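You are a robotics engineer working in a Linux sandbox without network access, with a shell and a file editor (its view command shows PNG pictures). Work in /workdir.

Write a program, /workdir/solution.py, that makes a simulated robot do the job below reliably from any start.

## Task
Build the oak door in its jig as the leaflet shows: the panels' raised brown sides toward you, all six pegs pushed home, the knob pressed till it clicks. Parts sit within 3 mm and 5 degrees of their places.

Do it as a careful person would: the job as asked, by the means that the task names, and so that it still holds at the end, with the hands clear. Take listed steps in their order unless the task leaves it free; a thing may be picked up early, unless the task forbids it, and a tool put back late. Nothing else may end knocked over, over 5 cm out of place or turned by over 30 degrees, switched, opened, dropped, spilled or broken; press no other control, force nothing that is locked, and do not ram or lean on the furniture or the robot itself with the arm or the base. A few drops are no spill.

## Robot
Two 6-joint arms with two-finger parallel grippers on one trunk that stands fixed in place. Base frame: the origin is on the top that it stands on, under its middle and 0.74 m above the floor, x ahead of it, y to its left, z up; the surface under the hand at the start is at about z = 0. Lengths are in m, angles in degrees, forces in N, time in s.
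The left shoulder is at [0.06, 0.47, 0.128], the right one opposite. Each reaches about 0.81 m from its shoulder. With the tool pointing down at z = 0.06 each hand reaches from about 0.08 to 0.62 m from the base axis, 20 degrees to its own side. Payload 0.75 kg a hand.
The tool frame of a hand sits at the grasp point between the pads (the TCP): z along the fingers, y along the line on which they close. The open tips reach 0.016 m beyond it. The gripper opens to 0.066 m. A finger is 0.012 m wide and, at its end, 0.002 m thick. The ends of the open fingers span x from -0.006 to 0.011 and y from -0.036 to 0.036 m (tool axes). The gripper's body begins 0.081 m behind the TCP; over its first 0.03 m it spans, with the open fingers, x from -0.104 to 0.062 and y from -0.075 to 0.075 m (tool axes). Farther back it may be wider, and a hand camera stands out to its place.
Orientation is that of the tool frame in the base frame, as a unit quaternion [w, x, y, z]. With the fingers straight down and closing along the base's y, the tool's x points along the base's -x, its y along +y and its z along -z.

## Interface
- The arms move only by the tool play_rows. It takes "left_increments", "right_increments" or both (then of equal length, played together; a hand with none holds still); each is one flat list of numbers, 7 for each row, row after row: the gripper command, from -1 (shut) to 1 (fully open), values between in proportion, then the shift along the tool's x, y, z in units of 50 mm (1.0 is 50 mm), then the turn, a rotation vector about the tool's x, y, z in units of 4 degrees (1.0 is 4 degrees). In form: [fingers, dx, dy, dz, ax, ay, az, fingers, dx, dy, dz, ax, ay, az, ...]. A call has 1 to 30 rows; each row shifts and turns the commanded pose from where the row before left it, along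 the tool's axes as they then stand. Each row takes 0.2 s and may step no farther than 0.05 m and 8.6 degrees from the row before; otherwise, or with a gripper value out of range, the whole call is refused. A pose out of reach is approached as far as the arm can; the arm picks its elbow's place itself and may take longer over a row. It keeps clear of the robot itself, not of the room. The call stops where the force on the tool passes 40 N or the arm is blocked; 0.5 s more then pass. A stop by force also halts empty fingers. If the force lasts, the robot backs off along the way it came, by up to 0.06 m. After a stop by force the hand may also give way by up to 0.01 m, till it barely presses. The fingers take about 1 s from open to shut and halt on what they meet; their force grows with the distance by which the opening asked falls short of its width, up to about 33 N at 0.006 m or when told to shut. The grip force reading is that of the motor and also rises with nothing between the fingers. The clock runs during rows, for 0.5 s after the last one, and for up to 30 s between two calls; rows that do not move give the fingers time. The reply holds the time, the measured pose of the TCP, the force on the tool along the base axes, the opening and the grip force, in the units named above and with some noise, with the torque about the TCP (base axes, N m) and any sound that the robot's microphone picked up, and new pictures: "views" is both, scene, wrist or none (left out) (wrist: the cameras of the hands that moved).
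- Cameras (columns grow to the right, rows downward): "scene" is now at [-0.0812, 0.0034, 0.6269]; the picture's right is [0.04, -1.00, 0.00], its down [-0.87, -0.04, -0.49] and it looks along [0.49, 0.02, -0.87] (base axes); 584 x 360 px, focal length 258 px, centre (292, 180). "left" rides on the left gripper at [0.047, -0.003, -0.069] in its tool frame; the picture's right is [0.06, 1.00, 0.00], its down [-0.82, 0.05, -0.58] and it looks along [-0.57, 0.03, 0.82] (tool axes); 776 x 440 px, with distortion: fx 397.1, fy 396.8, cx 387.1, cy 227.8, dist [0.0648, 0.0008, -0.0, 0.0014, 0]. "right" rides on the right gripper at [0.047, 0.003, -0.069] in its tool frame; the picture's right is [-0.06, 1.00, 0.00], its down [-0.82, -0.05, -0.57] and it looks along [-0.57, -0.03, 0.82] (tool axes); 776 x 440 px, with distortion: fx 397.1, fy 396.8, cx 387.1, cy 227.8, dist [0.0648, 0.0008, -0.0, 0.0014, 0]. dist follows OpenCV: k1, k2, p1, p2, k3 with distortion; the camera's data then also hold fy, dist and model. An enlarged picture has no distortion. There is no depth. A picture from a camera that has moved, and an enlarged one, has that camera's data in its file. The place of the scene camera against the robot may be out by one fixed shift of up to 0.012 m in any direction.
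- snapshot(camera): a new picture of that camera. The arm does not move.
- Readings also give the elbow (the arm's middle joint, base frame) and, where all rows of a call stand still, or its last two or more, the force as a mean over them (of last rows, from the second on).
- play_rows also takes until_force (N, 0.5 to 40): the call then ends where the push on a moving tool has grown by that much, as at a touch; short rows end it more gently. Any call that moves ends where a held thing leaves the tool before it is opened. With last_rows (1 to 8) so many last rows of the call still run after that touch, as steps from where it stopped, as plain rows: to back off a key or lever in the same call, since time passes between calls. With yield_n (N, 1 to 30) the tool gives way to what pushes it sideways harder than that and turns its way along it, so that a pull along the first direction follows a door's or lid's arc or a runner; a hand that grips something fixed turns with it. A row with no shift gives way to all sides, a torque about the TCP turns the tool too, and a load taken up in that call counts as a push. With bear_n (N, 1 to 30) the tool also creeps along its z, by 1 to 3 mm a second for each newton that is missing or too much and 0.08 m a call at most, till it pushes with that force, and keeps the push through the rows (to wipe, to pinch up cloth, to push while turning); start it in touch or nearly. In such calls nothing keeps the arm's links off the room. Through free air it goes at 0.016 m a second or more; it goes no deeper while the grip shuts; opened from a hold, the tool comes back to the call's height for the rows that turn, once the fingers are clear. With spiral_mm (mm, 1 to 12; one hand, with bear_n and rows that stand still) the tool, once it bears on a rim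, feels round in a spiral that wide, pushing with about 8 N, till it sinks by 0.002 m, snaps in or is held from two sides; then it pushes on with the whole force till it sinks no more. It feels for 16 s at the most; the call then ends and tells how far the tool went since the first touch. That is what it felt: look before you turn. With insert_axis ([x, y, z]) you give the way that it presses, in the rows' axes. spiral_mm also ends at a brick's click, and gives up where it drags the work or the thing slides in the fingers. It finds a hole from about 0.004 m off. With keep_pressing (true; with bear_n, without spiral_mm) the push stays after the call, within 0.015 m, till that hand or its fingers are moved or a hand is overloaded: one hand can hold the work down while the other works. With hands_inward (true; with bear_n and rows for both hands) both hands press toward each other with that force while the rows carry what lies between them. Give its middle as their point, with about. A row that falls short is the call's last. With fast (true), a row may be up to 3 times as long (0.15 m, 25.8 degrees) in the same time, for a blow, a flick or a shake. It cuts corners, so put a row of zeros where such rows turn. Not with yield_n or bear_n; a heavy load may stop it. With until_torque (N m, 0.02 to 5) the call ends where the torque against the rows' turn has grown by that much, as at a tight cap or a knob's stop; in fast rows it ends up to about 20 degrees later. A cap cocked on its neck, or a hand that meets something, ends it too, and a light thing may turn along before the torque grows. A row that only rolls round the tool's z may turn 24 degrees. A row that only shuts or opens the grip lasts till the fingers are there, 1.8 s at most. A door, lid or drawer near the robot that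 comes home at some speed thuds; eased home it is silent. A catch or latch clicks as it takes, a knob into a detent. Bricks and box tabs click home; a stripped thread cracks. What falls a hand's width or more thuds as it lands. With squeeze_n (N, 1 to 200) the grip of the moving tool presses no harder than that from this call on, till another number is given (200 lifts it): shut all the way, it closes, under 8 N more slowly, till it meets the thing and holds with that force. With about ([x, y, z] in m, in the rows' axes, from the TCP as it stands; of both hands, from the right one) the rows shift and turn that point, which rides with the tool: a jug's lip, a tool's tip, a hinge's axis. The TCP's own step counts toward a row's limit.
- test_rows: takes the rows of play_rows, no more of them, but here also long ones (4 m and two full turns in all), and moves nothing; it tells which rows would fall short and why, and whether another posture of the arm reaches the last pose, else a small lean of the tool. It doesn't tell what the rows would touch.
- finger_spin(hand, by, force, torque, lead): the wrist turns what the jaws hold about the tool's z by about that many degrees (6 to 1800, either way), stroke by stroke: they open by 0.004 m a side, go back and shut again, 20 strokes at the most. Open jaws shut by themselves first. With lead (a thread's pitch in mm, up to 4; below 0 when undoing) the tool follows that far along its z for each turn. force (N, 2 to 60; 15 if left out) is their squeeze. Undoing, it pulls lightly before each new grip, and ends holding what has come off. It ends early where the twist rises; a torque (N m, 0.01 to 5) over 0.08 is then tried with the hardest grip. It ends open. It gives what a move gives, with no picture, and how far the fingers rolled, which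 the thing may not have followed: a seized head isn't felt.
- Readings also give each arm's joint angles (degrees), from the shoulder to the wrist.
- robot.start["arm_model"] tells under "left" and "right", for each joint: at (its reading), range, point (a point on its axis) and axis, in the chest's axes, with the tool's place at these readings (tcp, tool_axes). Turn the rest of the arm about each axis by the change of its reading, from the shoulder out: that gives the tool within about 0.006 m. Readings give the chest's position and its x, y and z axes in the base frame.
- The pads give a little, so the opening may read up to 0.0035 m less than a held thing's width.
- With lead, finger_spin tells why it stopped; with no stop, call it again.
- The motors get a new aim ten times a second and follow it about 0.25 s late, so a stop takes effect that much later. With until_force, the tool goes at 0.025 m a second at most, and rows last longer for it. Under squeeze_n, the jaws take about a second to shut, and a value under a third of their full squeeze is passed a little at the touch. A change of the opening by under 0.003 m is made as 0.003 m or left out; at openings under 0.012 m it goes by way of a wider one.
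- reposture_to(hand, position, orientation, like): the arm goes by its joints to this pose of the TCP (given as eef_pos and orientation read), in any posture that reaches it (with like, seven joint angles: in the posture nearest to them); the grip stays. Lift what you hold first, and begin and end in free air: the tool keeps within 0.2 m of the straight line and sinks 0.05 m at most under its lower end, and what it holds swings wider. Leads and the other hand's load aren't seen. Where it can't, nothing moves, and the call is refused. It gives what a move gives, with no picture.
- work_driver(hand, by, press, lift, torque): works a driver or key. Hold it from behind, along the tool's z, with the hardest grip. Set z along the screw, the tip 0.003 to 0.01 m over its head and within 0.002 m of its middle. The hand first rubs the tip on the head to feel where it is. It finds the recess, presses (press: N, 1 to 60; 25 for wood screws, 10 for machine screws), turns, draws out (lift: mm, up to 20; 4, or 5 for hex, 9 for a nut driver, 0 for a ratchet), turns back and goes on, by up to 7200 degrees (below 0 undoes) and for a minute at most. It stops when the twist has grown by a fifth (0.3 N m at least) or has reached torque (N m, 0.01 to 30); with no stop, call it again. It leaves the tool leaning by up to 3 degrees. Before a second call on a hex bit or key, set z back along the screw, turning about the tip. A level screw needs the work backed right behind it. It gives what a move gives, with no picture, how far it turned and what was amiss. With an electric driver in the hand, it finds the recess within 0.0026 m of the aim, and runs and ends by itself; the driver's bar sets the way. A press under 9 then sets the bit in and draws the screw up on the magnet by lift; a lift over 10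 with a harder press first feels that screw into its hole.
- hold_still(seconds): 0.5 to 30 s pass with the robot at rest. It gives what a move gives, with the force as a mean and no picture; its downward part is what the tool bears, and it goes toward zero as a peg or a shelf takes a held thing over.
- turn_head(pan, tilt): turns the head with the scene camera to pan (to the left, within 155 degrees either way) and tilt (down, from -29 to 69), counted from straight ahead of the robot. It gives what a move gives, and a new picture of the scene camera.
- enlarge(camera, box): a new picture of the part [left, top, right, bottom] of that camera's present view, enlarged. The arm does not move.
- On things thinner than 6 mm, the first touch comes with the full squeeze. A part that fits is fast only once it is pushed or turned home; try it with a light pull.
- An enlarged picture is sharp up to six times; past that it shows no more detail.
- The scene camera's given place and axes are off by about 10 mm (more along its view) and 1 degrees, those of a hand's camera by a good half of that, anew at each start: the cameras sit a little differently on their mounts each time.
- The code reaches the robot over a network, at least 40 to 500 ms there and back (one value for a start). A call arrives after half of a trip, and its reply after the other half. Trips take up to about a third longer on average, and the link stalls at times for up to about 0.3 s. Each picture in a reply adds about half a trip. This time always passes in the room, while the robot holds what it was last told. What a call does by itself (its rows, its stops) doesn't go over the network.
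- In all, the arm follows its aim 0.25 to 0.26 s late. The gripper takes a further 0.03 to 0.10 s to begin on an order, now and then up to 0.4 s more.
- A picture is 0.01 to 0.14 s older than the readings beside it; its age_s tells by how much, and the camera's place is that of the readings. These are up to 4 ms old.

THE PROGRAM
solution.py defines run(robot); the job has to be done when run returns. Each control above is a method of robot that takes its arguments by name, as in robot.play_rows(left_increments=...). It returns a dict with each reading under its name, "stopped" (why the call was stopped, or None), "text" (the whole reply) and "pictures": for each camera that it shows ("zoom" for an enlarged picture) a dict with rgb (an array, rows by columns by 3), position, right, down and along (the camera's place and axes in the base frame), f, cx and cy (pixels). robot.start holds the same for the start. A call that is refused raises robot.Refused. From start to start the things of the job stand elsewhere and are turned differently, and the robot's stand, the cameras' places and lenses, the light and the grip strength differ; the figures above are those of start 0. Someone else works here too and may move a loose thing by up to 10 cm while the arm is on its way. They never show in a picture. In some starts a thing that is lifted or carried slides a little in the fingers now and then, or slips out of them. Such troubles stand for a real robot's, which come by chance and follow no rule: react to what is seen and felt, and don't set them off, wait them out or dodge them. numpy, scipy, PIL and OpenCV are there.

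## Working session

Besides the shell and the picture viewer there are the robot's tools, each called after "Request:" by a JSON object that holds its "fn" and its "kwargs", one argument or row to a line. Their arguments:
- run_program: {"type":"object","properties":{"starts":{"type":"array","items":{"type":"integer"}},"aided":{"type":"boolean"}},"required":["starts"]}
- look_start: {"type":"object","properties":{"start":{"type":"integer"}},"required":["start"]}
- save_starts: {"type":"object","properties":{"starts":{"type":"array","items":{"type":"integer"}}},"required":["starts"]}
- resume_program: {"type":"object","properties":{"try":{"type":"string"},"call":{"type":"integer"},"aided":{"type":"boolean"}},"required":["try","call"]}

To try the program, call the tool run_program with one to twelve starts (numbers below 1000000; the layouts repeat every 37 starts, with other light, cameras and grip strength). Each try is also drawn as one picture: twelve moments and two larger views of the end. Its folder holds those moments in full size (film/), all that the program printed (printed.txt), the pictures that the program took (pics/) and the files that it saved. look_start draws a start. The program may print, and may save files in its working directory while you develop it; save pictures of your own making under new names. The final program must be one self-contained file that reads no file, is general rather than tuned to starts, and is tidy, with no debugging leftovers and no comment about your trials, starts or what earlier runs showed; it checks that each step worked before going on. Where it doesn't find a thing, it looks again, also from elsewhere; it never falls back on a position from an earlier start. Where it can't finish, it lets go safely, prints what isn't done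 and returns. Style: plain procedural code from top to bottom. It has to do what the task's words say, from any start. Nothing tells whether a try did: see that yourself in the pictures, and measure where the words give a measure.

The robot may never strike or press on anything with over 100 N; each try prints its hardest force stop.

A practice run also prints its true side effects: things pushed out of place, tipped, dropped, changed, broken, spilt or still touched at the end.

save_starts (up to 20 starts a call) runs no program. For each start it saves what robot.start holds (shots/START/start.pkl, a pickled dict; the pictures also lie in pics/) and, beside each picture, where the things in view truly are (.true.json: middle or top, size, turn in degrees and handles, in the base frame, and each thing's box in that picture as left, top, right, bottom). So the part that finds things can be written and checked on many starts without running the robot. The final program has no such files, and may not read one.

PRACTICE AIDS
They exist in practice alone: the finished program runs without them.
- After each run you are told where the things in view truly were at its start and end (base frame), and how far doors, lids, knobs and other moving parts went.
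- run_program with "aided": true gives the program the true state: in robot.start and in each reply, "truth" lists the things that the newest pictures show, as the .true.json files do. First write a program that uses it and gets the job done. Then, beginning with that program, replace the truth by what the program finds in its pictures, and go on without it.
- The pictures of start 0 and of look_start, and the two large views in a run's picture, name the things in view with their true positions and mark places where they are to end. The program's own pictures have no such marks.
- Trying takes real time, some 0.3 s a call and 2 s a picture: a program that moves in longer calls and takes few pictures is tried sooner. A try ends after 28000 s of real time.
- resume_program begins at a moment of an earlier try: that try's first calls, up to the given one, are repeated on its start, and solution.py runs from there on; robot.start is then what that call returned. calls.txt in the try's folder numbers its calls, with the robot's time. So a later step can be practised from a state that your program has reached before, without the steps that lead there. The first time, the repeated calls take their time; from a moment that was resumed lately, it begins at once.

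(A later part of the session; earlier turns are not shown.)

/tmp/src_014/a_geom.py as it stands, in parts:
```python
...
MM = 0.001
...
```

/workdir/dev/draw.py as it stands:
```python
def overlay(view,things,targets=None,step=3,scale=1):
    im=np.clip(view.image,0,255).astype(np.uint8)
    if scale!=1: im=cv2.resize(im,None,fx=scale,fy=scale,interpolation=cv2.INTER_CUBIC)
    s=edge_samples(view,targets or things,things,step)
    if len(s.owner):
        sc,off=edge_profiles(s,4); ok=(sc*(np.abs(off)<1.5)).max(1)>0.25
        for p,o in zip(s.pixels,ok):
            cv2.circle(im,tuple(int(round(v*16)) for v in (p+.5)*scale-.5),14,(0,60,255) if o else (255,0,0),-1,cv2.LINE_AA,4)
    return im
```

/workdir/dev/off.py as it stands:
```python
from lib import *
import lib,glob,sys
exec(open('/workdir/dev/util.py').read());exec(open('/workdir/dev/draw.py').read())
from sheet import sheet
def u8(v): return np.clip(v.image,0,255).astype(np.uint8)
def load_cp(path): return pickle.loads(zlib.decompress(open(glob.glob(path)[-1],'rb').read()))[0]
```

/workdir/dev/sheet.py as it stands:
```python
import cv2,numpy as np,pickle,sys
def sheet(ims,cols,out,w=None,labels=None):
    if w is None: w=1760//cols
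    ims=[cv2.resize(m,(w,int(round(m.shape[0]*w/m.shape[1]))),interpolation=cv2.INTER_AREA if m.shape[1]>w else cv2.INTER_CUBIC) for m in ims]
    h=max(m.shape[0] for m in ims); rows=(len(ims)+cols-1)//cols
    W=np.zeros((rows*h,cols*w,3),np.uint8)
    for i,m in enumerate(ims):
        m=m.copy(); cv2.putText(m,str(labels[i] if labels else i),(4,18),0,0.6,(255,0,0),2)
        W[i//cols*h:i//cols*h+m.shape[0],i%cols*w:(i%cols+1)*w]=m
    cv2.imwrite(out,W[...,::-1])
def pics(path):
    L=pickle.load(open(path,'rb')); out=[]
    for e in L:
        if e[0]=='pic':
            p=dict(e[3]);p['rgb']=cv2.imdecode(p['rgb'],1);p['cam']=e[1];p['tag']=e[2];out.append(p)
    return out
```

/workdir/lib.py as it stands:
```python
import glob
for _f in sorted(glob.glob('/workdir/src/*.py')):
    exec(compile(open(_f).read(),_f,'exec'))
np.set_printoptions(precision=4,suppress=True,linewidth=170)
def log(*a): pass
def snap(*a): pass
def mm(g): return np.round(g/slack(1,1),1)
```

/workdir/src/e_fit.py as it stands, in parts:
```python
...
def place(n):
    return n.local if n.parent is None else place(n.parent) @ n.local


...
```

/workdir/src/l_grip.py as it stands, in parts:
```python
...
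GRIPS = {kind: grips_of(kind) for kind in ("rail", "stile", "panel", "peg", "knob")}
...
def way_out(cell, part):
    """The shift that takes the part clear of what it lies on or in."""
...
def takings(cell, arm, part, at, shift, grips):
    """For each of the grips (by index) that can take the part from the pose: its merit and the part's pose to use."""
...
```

```bash
cd /workdir; (./py 900 dev/mock1.py 9 > /tmp/mock.out 2>&1 &) ; cat src/k_seek.py
```

```text
# ---------------------------------------------------------------- seeking a part that lies anywhere
# Tints are given against the table's: least and most brightness, and the two colour differences.

NOWHERE = pose((0, 0, -1))
HALF_TURNS = [pose(rotation=rot(axis * math.pi)) for axis in (EX, EY, EZ)]
TINTS = [(TABLE, -0.7, 0.3, 0, 0), (OAK, -0.35, 0.45, 0.27, -0.06), (OAK, 0.35, 0.9, 0.12, -0.13), (PINE, -0.3, 0.6, 0.26, 0.1),
         (PINE, 0.45, 0.8, 0.1, 0.08), (BOARD, -0.2, 0.4, 0.33, 0.16), (BURL, -0.25, 0.3, 0.43, 0.12),
         (WALNUT, -1.0, -0.25, 0.38, 0.1), (BRASS, -0.5, 0.5, 0.42, 0.33), (BLACK, -3, -0.6, 0.14, -0.09)]
WORK_LOW, WORK_HIGH = np.array([-0.06, -0.74, 0.0]), np.array([0.72, 0.74, 0.2])
LOOKS_LIKE = {"rail": (OAK,), "stile": (OAK,), "panel": (OAK, BURL, WALNUT, BOARD), "peg": (WALNUT, BURL), "knob": (BRASS,)}


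def traces_in(view, things, kind):
    """Where the view shows the kind's colours, where the known things don't account for them, and the things' range."""
    width, height = view.size
    pixels = np.array(np.meshgrid(np.arange(1, width, 3), np.arange(1, height, 3))).transpose(1, 2, 0)
    eye = place(view.camera)[:3, 3]
    rays = rays_through(view, pixels.reshape(-1, 2))
    reach, material, _, _ = cast(eye, rays, things + view.blockers)
    ground = eye + rays * reach[:, None]
    material = np.where(np.any((ground < WORK_LOW - 0.01) | (ground > WORK_HIGH + 0.2 * EZ), axis=1), PAPER, material)
    reach, material = (cv2.resize(a.reshape(pixels.shape[:2]).astype(np.float32), None, fx=3, fy=3,
                                  interpolation=cv2.INTER_NEAREST) for a in (reach, material))
    reach, material = (np.pad(a, ((0, 3), (0, 3)), "edge")[:height, :width] for a in (reach, material))
    logs = np.log(cv2.GaussianBlur(view.image, (0, 0), 1.0) + 6)
    tint = np.stack([logs.mean(2), logs[..., 0] - logs[..., 1], logs[..., 1] - logs[..., 2]], -1)
    green = (material == TABLE) & (tint[..., 1] < -0.02)
    tint -= np.median(tint[green], 0) if green.sum() > 500 else (4.87, -0.1, 0.16)
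    misses = [(0.5 * (tint[..., 0] - np.clip(tint[..., 0], low, high))) ** 2 + (tint[..., 1] - u) ** 2 + (1.4 * (tint[..., 2] - v)) ** 2
              for _, low, high, u, v in TINTS]
    shown = np.isin(np.array([t[0] for t in TINTS])[np.argmin(misses, 0)], LOOKS_LIKE[kind]).astype(np.uint8)
    shown = cv2.morphologyEx(shown, cv2.MORPH_OPEN, np.ones((3, 3), np.uint8))
    alike = np.isin(material, LOOKS_LIKE[kind] + (BLACK, PAPER) + (() if kind in ("rail", "stile") else (BOARD, BURL, BRASS)))
    fresh = shown & (1 - cv2.dilate(alike.astype(np.uint8), np.ones((9, 9), np.uint8)))
    closed = cv2.morphologyEx(shown, cv2.MORPH_CLOSE, np.ones((7, 7), np.uint8))
    return Record(view=view, fresh=fresh, bare=misses[0] < 0.07 ** 2, reach=cv2.erode(reach, np.ones((5, 5), np.uint8)),
                  outside=cv2.distanceTransform(1 - closed, cv2.DIST_L2, 3))


def trace_values(traces, points):
    """For each point: how far the views put it outside the colours, how many show it fresh and how many show it at all."""
    against, fresh, shown = np.zeros((3, len(points)), np.float32)
    open_ones = np.arange(len(points))
    for t in traces:
        p = points[open_ones]
        pixels, depth = project(t.view, p)
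        inside = np.flatnonzero(in_picture(t.view, pixels, depth))
        x, y = np.rint(pixels[inside]).astype(int).T
        seen = norm_rows(p[inside] - place(t.view.camera)[:3, 3]) < t.reach[y, x] + 0.006
        k, x, y = open_ones[inside[seen]], x[seen], y[seen]
        against[k] += np.minimum(t.outside[y, x] * depth[inside[seen]] / t.view.f / 0.015, 1) * 0.6
        fresh[k] += t.fresh[y, x]
        shown[k] += 1
        open_ones = open_ones[against[open_ones] < 1]
    return np.minimum(against, 1), fresh * (against < 1), shown


def grid_points(low, high, step):
    axes = [np.arange(a + step / 2, b, step) for a, b in zip(low, high)]
    return np.stack(np.meshgrid(*axes, indexing="ij"), -1).reshape(-1, 3), np.array([len(a) for a in axes])


def lying_turns(part, random, count):
    """Random turns, half of them with one of the part's axes upright."""
    turns = Rotation.random(count, random_state=random).as_matrix()
    level = np.array([R for R in Rotation.create_group("O").as_matrix() if part.kind != "stile" or abs(R[2, 1]) < 0.5])
    spins = Rotation.from_rotvec(random.uniform(0, 2 * math.pi, (count // 2, 1)) * EZ).as_matrix()
    turns[:count // 2] = spins @ level[random.integers(len(level), size=count // 2)]
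    return turns


def likely_poses(part, traces, things, low, high, count):
    """The distinct poses within the box at which the part best keeps inside the colours."""
    extent = part.shape.high - part.shape.low
    size = norm(extent)
    step = 0.004 if size > 0.1 else 0.002
    low, high = np.maximum(low - size / 2, WORK_LOW), np.minimum(high + size / 2, WORK_HIGH + 0.1 * EZ * (size > 0.3))
    grid, sides = grid_points(low, high, step)
    against, fresh, _ = trace_values(traces, grid)
    cost = against + 0.3 * np.exp(-fresh / 1.5)
    near = np.flatnonzero(against < 1)
    for chunk in np.array_split(near, 1 + len(near) // 4000):
        cost[chunk] += np.clip(-box_gaps(boxes_of(things), grid[chunk], 0.004) / 0.006, 0, 1) if len(chunk) else 0
    seeds = grid[(cost < 0.3) & (fresh >= min(2, fresh.max()))]
    if len(seeds) < 10:
        return []
    cost = np.pad(cost.reshape(sides), 1, constant_values=1.3)
    random = np.random.default_rng(3)
    points = surface_points(part.shape, size / 12)
    points = points[random.permutation(len(points))[:70]]
    points = points - np.sign(points) * 0.7 * MM

    def costs(turns, middles):
        at = ((points @ turns.transpose(0, 2, 1) + middles[:, None] - low) / step + 1).astype(int).clip(0, sides + 1)
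        return cost[at[..., 0], at[..., 1], at[..., 2]].mean(1)

    turns, middles = lying_turns(part, random, 12000), seeds[random.integers(len(seeds), size=12000)]
    middles[:3000, 2] = -(points @ turns[:3000].transpose(0, 2, 1))[..., 2].min(1) + MM
    best = costs(turns, middles)
    for kept, rounds, shake in ((2000, 8, 0.05), (700, 20, 0.025), (300, 40, 0.012)):
        order = np.argsort(best)[:kept]
        turns, middles, best = turns[order], middles[order], best[order]
        for _ in range(rounds):
            spin = random.normal(size=(kept, 3)) * shake * np.where(extent == extent.max(), 8, 2)
            scale = random.uniform(0.2, 1.2, (kept, 1))
            tried = turns @ Rotation.from_rotvec(spin * scale).as_matrix(), middles + random.normal(size=(kept, 3)) * shake * size * scale
            now = costs(*tried)
            better = now < best
            turns[better], middles[better], best[better] = tried[0][better], tried[1][better], now[better]
    found = []
    for k in np.argsort(best):
        T = pose(middles[k], turns[k])
        if best[k] < 0.45 and len(found) < count and all(apart(part, T, U) > size / 18 for U, _ in found):
            found.append((T, best[k]))
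    return found


def apart(part, A, B):
    """How far the corners of the part's box at one pose are from the nearest ones at the other."""
    corners = np.array(corners_of(*zip(part.shape.low, part.shape.high)))
    if is_round(part):
        return norm_rows(apply(A, corners * EX) - apply(B, corners * EX)).max()
    return norm_rows(apply(A, corners)[:, None] - apply(B, corners)).min(1).max()


def best_views(part, things, views, count, least=3):
    seen = [len(edge_samples(v, [part], things, 14).owner) for v in views]
    return [views[k] for k in np.argsort(seen)[::-1][:count] if seen[k] >= least]


def judge(cell, part, T, views, traces):
    """Fit the part from that pose on. Gives the fit, with the pose and how well edges and colours bear it out."""
    extent = part.shape.high - part.shape.low
    spread = np.array([0, 8, 8]) if is_round(part) else np.where(extent == extent.max(), 10, 3)
    put(part, T)
    chosen = best_views(part, scene_of(cell), views, 4)
    fit(chosen, [part], scene_of(cell), [(part, slack(3, spread))], (14, 8), 4 if is_round(part) else 9)
    result = fit(chosen, [part], scene_of(cell), [(part, slack(2, spread / 2))], (4,), 3 if is_round(part) else 6)
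    against, fresh, _ = trace_values([t for t in traces if any(t.view is v for v in chosen)], apply(place(part), part.skin * 0.9))
    ranges = [norm(place(view.camera)[:3, 3] - place(part)[:3, 3]) for view in chosen]
    result.pose, result.checked = place(part), len(chosen) >= 2 and (min(ranges) < 0.4 or not is_round(part))
    result.merit = (result.overall * min(1, result.total / (50 if is_round(part) else 150)) - against.mean()
                    - max(0, 0.6 - (fresh > 0).mean()))
    if is_round(part):
        afloat = box_gaps(boxes_of([t for t in scene_of(cell) if t is not part]), apply(place(part), part.skin), 0.03).min()
        result.merit -= 0.3 * np.clip(afloat / 0.005 - 0.6, 0, 1)
    return result


def seek(cell, part, views, traces, spot):
    """The best fit of the part round that spot of the table, or None."""
    others = [t for t in scene_of(cell) if t is not part]
    poses = likely_poses(part, traces, others, spot - 0.04, spot + (0.04, 0.04, 0.1), 7)
    best = max((judge(cell, part, T, views, traces) for T, _ in poses), key=lambda r: r.merit, default=None)
    if best and part.kind in ("stile", "panel"):
        turned = [best] + [judge(cell, part, best.pose @ S, views, traces) for S in HALF_TURNS]
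        best = max(turned, key=lambda r: r.total * (r.merit - best.merit + 0.3))
    return best


def peaks(heap, least, count):
    """The places of the highest heaps in a map of the table, as indices."""
    found = []
    for _ in range(count):
        soft = cv2.GaussianBlur(heap, (0, 0), 2.5)
        i, j = np.unravel_index(soft.argmax(), soft.shape)
        if soft[i, j] > least:
            found.append((i, j))
        heap[max(0, i - 9):i + 10, max(0, j - 9):j + 10] = 0
    return found


def on_table(traces, floor):
    """Which points of a grid at the table's height lie within the rows and columns in which bare table shows."""
    bare = np.any([values_at(t.view, t.bare, floor) for t in traces], 0)
    spans = [bare.mean(axis) > 0.12 for axis in (1, 0)]
    return np.outer(*[np.maximum.accumulate(s) & np.maximum.accumulate(s[::-1])[::-1] for s in spans])


def trace_spots(cell, part, traces):
    """Places near the table where fresh colour gathers, and places that no view shows; the largest first."""
    step = 0.008 if part.mass > 0.03 else 0.005
    grid, sides = grid_points(WORK_LOW, WORK_HIGH * (1, 1, 0.3), step)
    against, fresh, shown = (a.reshape(sides) for a in trace_values(traces, grid))
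    floor = grid.reshape(*sides, 3)[:, :, 1]
    boxes = boxes_of([t for t in scene_of(cell) if t is not part])
    vacant = np.array([box_gaps(boxes, row, 0.01) > 0.004 for row in floor])
    within = np.min([norm_rows(floor - arm.build.base[:3, 3]) for arm in cell.arms.values()], 0) < 0.62
    within &= on_table(traces, floor * (1, 1, 0))
    heap = ((against < 0.15) * np.minimum(fresh, 3)).max(2) * within
    hidden = (shown[:, :, 1] == 0) & vacant & within
    return ([floor[at] for at in peaks(heap.astype(np.float32), 0.12 if part.mass > 0.03 else 0.05, 6)],
            [floor[at] for at in peaks(hidden.astype(np.float32), 0.1, 30)])


def find_loose(cell, part, views, near=None, guesses=()):
    """Find the part anywhere, in these views and as many more as it takes. near: where it was last; guesses: likely poses."""
    looked = []
    guesses = [T for T in guesses if all(apart(part, T, place(other)) > 0.012 for other in cell.parts if other is not part)]
    for _ in range(14):
        traces = [traces_in(v, [t for t in scene_of(cell) if t is not part], part.kind) for v in views]
        spots, hidden = trace_spots(cell, part, traces)
        if near is not None:
            spots.sort(key=lambda spot: norm((spot - near)[:2]) > 0.2)
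            hidden.sort(key=lambda spot: norm((spot - near)[:2]))
        doubtful = []
        for T, spot in [(T, T[:3, 3]) for T in guesses] + [(None, spot) for spot in spots]:
            result = seek(cell, part, views, traces, spot) if T is None else judge(cell, part, T, views, traces)
            log("seek", part.name, spot / MM, result and (result.pose[:3, 3] / MM).round(), result and (round(result.merit, 2), round(result.weakest, 2), result.total, result.checked))
            if result and result.merit > (0.5 if is_round(part) else 0.62) and result.checked:
                put(part, result.pose)
                return True
            doubtful.append((-1 if not result else result.merit if result.checked or T is None else 0.3, len(doubtful), spot))
        put(part, NOWHERE)
        doubtful = [d for d in sorted(doubtful, reverse=True) if sum(norm(d[2] - p) < 0.05 for p in looked) < 1 + (d[0] > 0.3)]
        hidden = [spot for spot in hidden if all(norm(spot - p) > 0.05 for p in looked)]
        places = [d[2] for d in doubtful if d[0] > 0.1] + hidden[:1] + [d[2] for d in doubtful]
        if not places:
            break
        looked.append(places[0])
        views += look_round(cell, places[0] + np.array(corners_of((-0.04, 0, 0.04), (-0.04, 0, 0.04), [0.002])), views, 2)
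    return False


def groove_signs(cell, rail, views):
    """For each narrow side of the rail: how many samples of a groove's edges should show, and how many do."""
    trial = thing(rail.name, RAILS[-1, 1], place(rail))
    things = [t for t in scene_of(cell) if t is not rail] + [trial]
    counts = np.zeros((2, 2))
    for view in views:
        samples = edge_samples(view, [trial], things, 4)
        if not len(samples.owner):
            continue
        own = trial.shape.points[samples.index]
        mirrored = project(view, apply(place(trial), own * (-1, 1, 1)))[0]
        wide = np.abs(((mirrored - samples.pixels) * samples.across).sum(1)) > 4.5
        lips = (np.abs(np.abs(own[:, 0]) - 3.8 * MM) < 1e-5) & (np.abs(own[:, 1]) > 22 * MM) & (np.abs(own[:, 2]) < 58 * MM) & wide
        samples.faint[:] = True
        score, offset = edge_profiles(samples, 4)
        support = (score * (np.abs(offset) < 1.6)).max(1) > 0.15
        for i, side in enumerate((-1, 1)):
            k = lips & (own[:, 1] * side > 0)
            counts[i] += k.sum(), support[k].sum()
    return counts


def read_grooves(cell, rails, views):
    """Give each rail its grooves, looking at the narrow sides that the views leave in doubt."""
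    tried = []
    for _ in range(9):
        odds = []
        for rail in rails:
            count, shown = groove_signs(cell, rail, views).T
            odds.append(np.minimum(count, 60) / 60 * np.clip((shown / np.maximum(count, 1) - 0.55) / 0.25, -1, 1))
        doubles = 1 - sum(len(rail.grooves) == 2 for rail in cell.rails if all(rail is not r for r in rails))
        cases = sorted(((sum(o[i] * (1 if side in grooves else -1) for o, grooves in zip(odds, case) for i, side in enumerate((-1, 1))), case)
                        for case in itertools.product(((-1,), (1,), (-1, 1)), repeat=len(rails))
                        if sum(len(grooves) == 2 for grooves in case) == doubles), reverse=True)
        for rail, grooves in zip(rails, cases[0][1]):
            rail.grooves, rail.shape = grooves, RAILS[grooves]
        log("grooves", np.array(odds).ravel(), cases[0])
        if len(cases) == 1 or cases[0][0] - cases[1][0] > 1.2:
            return True
        doubts = [(tried.count((k, side)) + abs(o[i]), k, side) for k, o in enumerate(odds) for i, side in enumerate((-1, 1))
                  if any((side in cases[0][1][k]) != (side in case[k]) for merit, case in cases if merit > cases[0][0] - 1.2)
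                  and place(rails[k])[2, 1] * side > -0.5 and tried.count((k, side)) < 2]
        if not doubts:
            break
        _, k, side = min(doubts)
        tried.append((k, side))
        T = place(rails[k])
        for view in look_round(cell, apply(T, corners_of((-0.004, 0.004), [0.024 * side], np.linspace(-0.05, 0.05, 5))), views, 1, T[:3, 1] * side):
            fit([view], [rails[k]], scene_of(cell), [(view.camera, slack(1, 0.2))], (14, 4))
            views.append(view)
    return False
```

```bash
cd /workdir; cat > /tmp/a.py <<'E'
from off import *
lib.log=lambda *a:None
for s in (0,9):
  cell=load_cp('runs/023_start%d/cp_start*'%s)
  for part in cell.rails+[cell.lower]:
    t=time.time()
    part.grips=list(GRIPS[part.kind]);shift=way_out(cell,part)
    tk={h:takings(cell,a,part,place(part),shift,range(len(part.grips))) for h,a in cell.arms.items()}
    print(s,part.name,np.round(place(part)[:3,3]/MM),np.round(place(part)[2,:3],2),np.round(shift/MM),{h:(len(v),round(max([x.merit for x in v.values()],default=-9),1)) for h,v in tk.items()},round(time.time()-t))
E
./py 300 /tmp/a.py; tail -5 /tmp/m/log.txt; cat /tmp/mock.out
```

```text
0 rail 1 [ 464. -285.   10.] [-1.   -0.04 -0.  ] [ 0.  0. 27.] {'left': (0, -9), 'right': (36, np.float64(0.3))} 0
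0 rail 2 [ 269. -225.   32.] [-0.3  -0.95 -0.08] [ 0.  0. 45.] {'left': (0, -9), 'right': (25, np.float64(-0.5))} 0
0 rail 3 [164. -50.  10.] [ 1.   -0.03  0.  ] [ 0.  0. 27.] {'left': (52, np.float64(0.3)), 'right': (85, np.float64(0.4))} 1
0 plain stile [394. 186.  31.] [-0. -0.  1.] [ 0.  0. 27.] {'left': (241, np.float64(0.6)), 'right': (13, np.float64(-2.2))} 1
9 rail 1 [156. 163.  10.] [ 1. -0.  0.] [ 0.  0. 27.] {'left': (70, np.float64(0.6)), 'right': (33, np.float64(0.3))} 0
9 rail 2 [ 456. -345.   10.] [ 1.   -0.04  0.01] [ 0.  0. 27.] {'left': (0, -9), 'right': (36, np.float64(0.3))} 0
9 rail 3 [247. -43.  10.] [-1.    0.01  0.  ] [ 0.  0. 45.] {'left': (39, np.float64(0.4)), 'right': (27, np.float64(0.5))} 0
9 plain stile [406. 387.  23.] [ 0. -0. -1.] [ 0.  0. 27.] {'left': (21, np.float64(-0.4)), 'right': (0, -9)} 0
12/7 kit [351.19 130.26 -0] leaflet [670.66 70.15 0]
```

```bash
cd /workdir; sleep 420; grep -E "PLAN|SETBACK|CRASH|END" /tmp/m/log.txt | cut -c1-100 | tail -22; cat /tmp/mock.out
```

```text
54/131 PLAN plain stile left jig False 3.17 grip 0 [0 0 5] tool z [-0 -0.5 -0.87]
92/183 PLAN rail 1 right mortise False 3.84 grip 1 [0 0 -15] tool z [0.87 -0 -0.5]
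129/233 PLAN rail 2 left mortise False 3.91 grip 1 [0 0 -15] tool z [0.87 -0 -0.5]
167/284 PLAN rail 3 left mortise False 3.65 grip 1 [0 0 -15] tool z [0.87 -0 -0.5]
205/340 PLAN panel 1 right bay True 0.67 grip 0 [-1.9 -14 35] tool z [0 0.9 -0.44]
266/432 PLAN panel 2 right bay False 0.53 grip 0 [-1.9 -27 35] tool z [0 0.64 -0.77]
312/499 PLAN knob stile left top False 3.14 grip 0 [0 0 5] tool z [-0 -0.5 -0.87]
348/540 PLAN peg 1 left hole False 3.73 grip 1 [-10 0 0] tool z [0.29 -0.48 -0.83]
385/600 PLAN peg 2 left table False 2.68 grip 1 [-10 0 0] tool z [-0.08 0.13 -0.99]
405/640 PLAN peg 2 left hole False 4.21 grip 1 [-10 0 0] tool z [0.66 -0 -0.75]
442/695 PLAN peg 3 left hole False 2.68 grip 1 [-10 0 0] tool z [0.29 -0 -0.96]
479/755 PLAN peg 4 left table False 0.09 grip 1 [-16 0 0] tool z [-0.05 -0.05 -1]
499/793 PLAN peg 4 left hole False 3.21 grip 1 [-10 0 0] tool z [0.75 -0 -0.66]
536/852 PLAN peg 5 left hole False -0.31 grip 1 [-16 0 0] tool z [0.07 -0.71 -0.71]
590/939 PLAN peg 6 left table False 0.63 grip 1 [-10 0 0] tool z [-0.07 0.14 -0.99]
611/987 PLAN peg 6 left hole False 2.11 grip 1 [-10 0 0] tool z [0.66 -0 -0.75]
649/1046 PLAN knob left hole False 2.96 grip 1 [-17.8 0 0] tool z [0.29 -0 -0.96]
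686/1094 END
The door is built.
9 491 1094 298
9 0 0.8 -1.1] sd [0.7 0.8 0.3 0 1.6 2]
684/1094  seated peg 5 True [2 0.9 0.6 0 -0.7 -1.1]
685/1094   fit peg 6 1.0 1.0 28 [0.9 0.3 0.2 0 0.3 -0.4] sd [0.6 0.4 0.7 0 1.9 1.7]
685/1094  seated peg 6 True [0.9 0.3 -0.1 0 -1.2 -0.4]
686/1094   fit knob 0.72 0.53 64 [1.8 0.1 0.4 0 1.6 -0.2] sd [0.8 0.5 0.8 0 1.6 1.5]
686/1094   fit knob 0.69 0.5 64 [5.6 0 1 0 2.1 -0.3] sd [0.8 0.4 0.8 0 1.7 1.3]
686/1094   fit knob 0.15 0.08 75 [3.9 0 0.7 0 0.6 -0] sd [1 0.4 0.8 0 1.8 1.5]
686/1094   fit knob 0.04 0.04 71 [1.6 0.2 0.4 0 0.4 -0.4] sd [1.5 0.6 0.8 0 1.9 1.7]
686/1094   fit knob 0.01 0.06 74 [-0.5 0 -0 0 -0 -0] sd [1.3 0.8 0.8 0 2 2]
686/1094  seated knob True [1.8 0.1 0.1 0 0.1 -0.2]
686/1094 END
```

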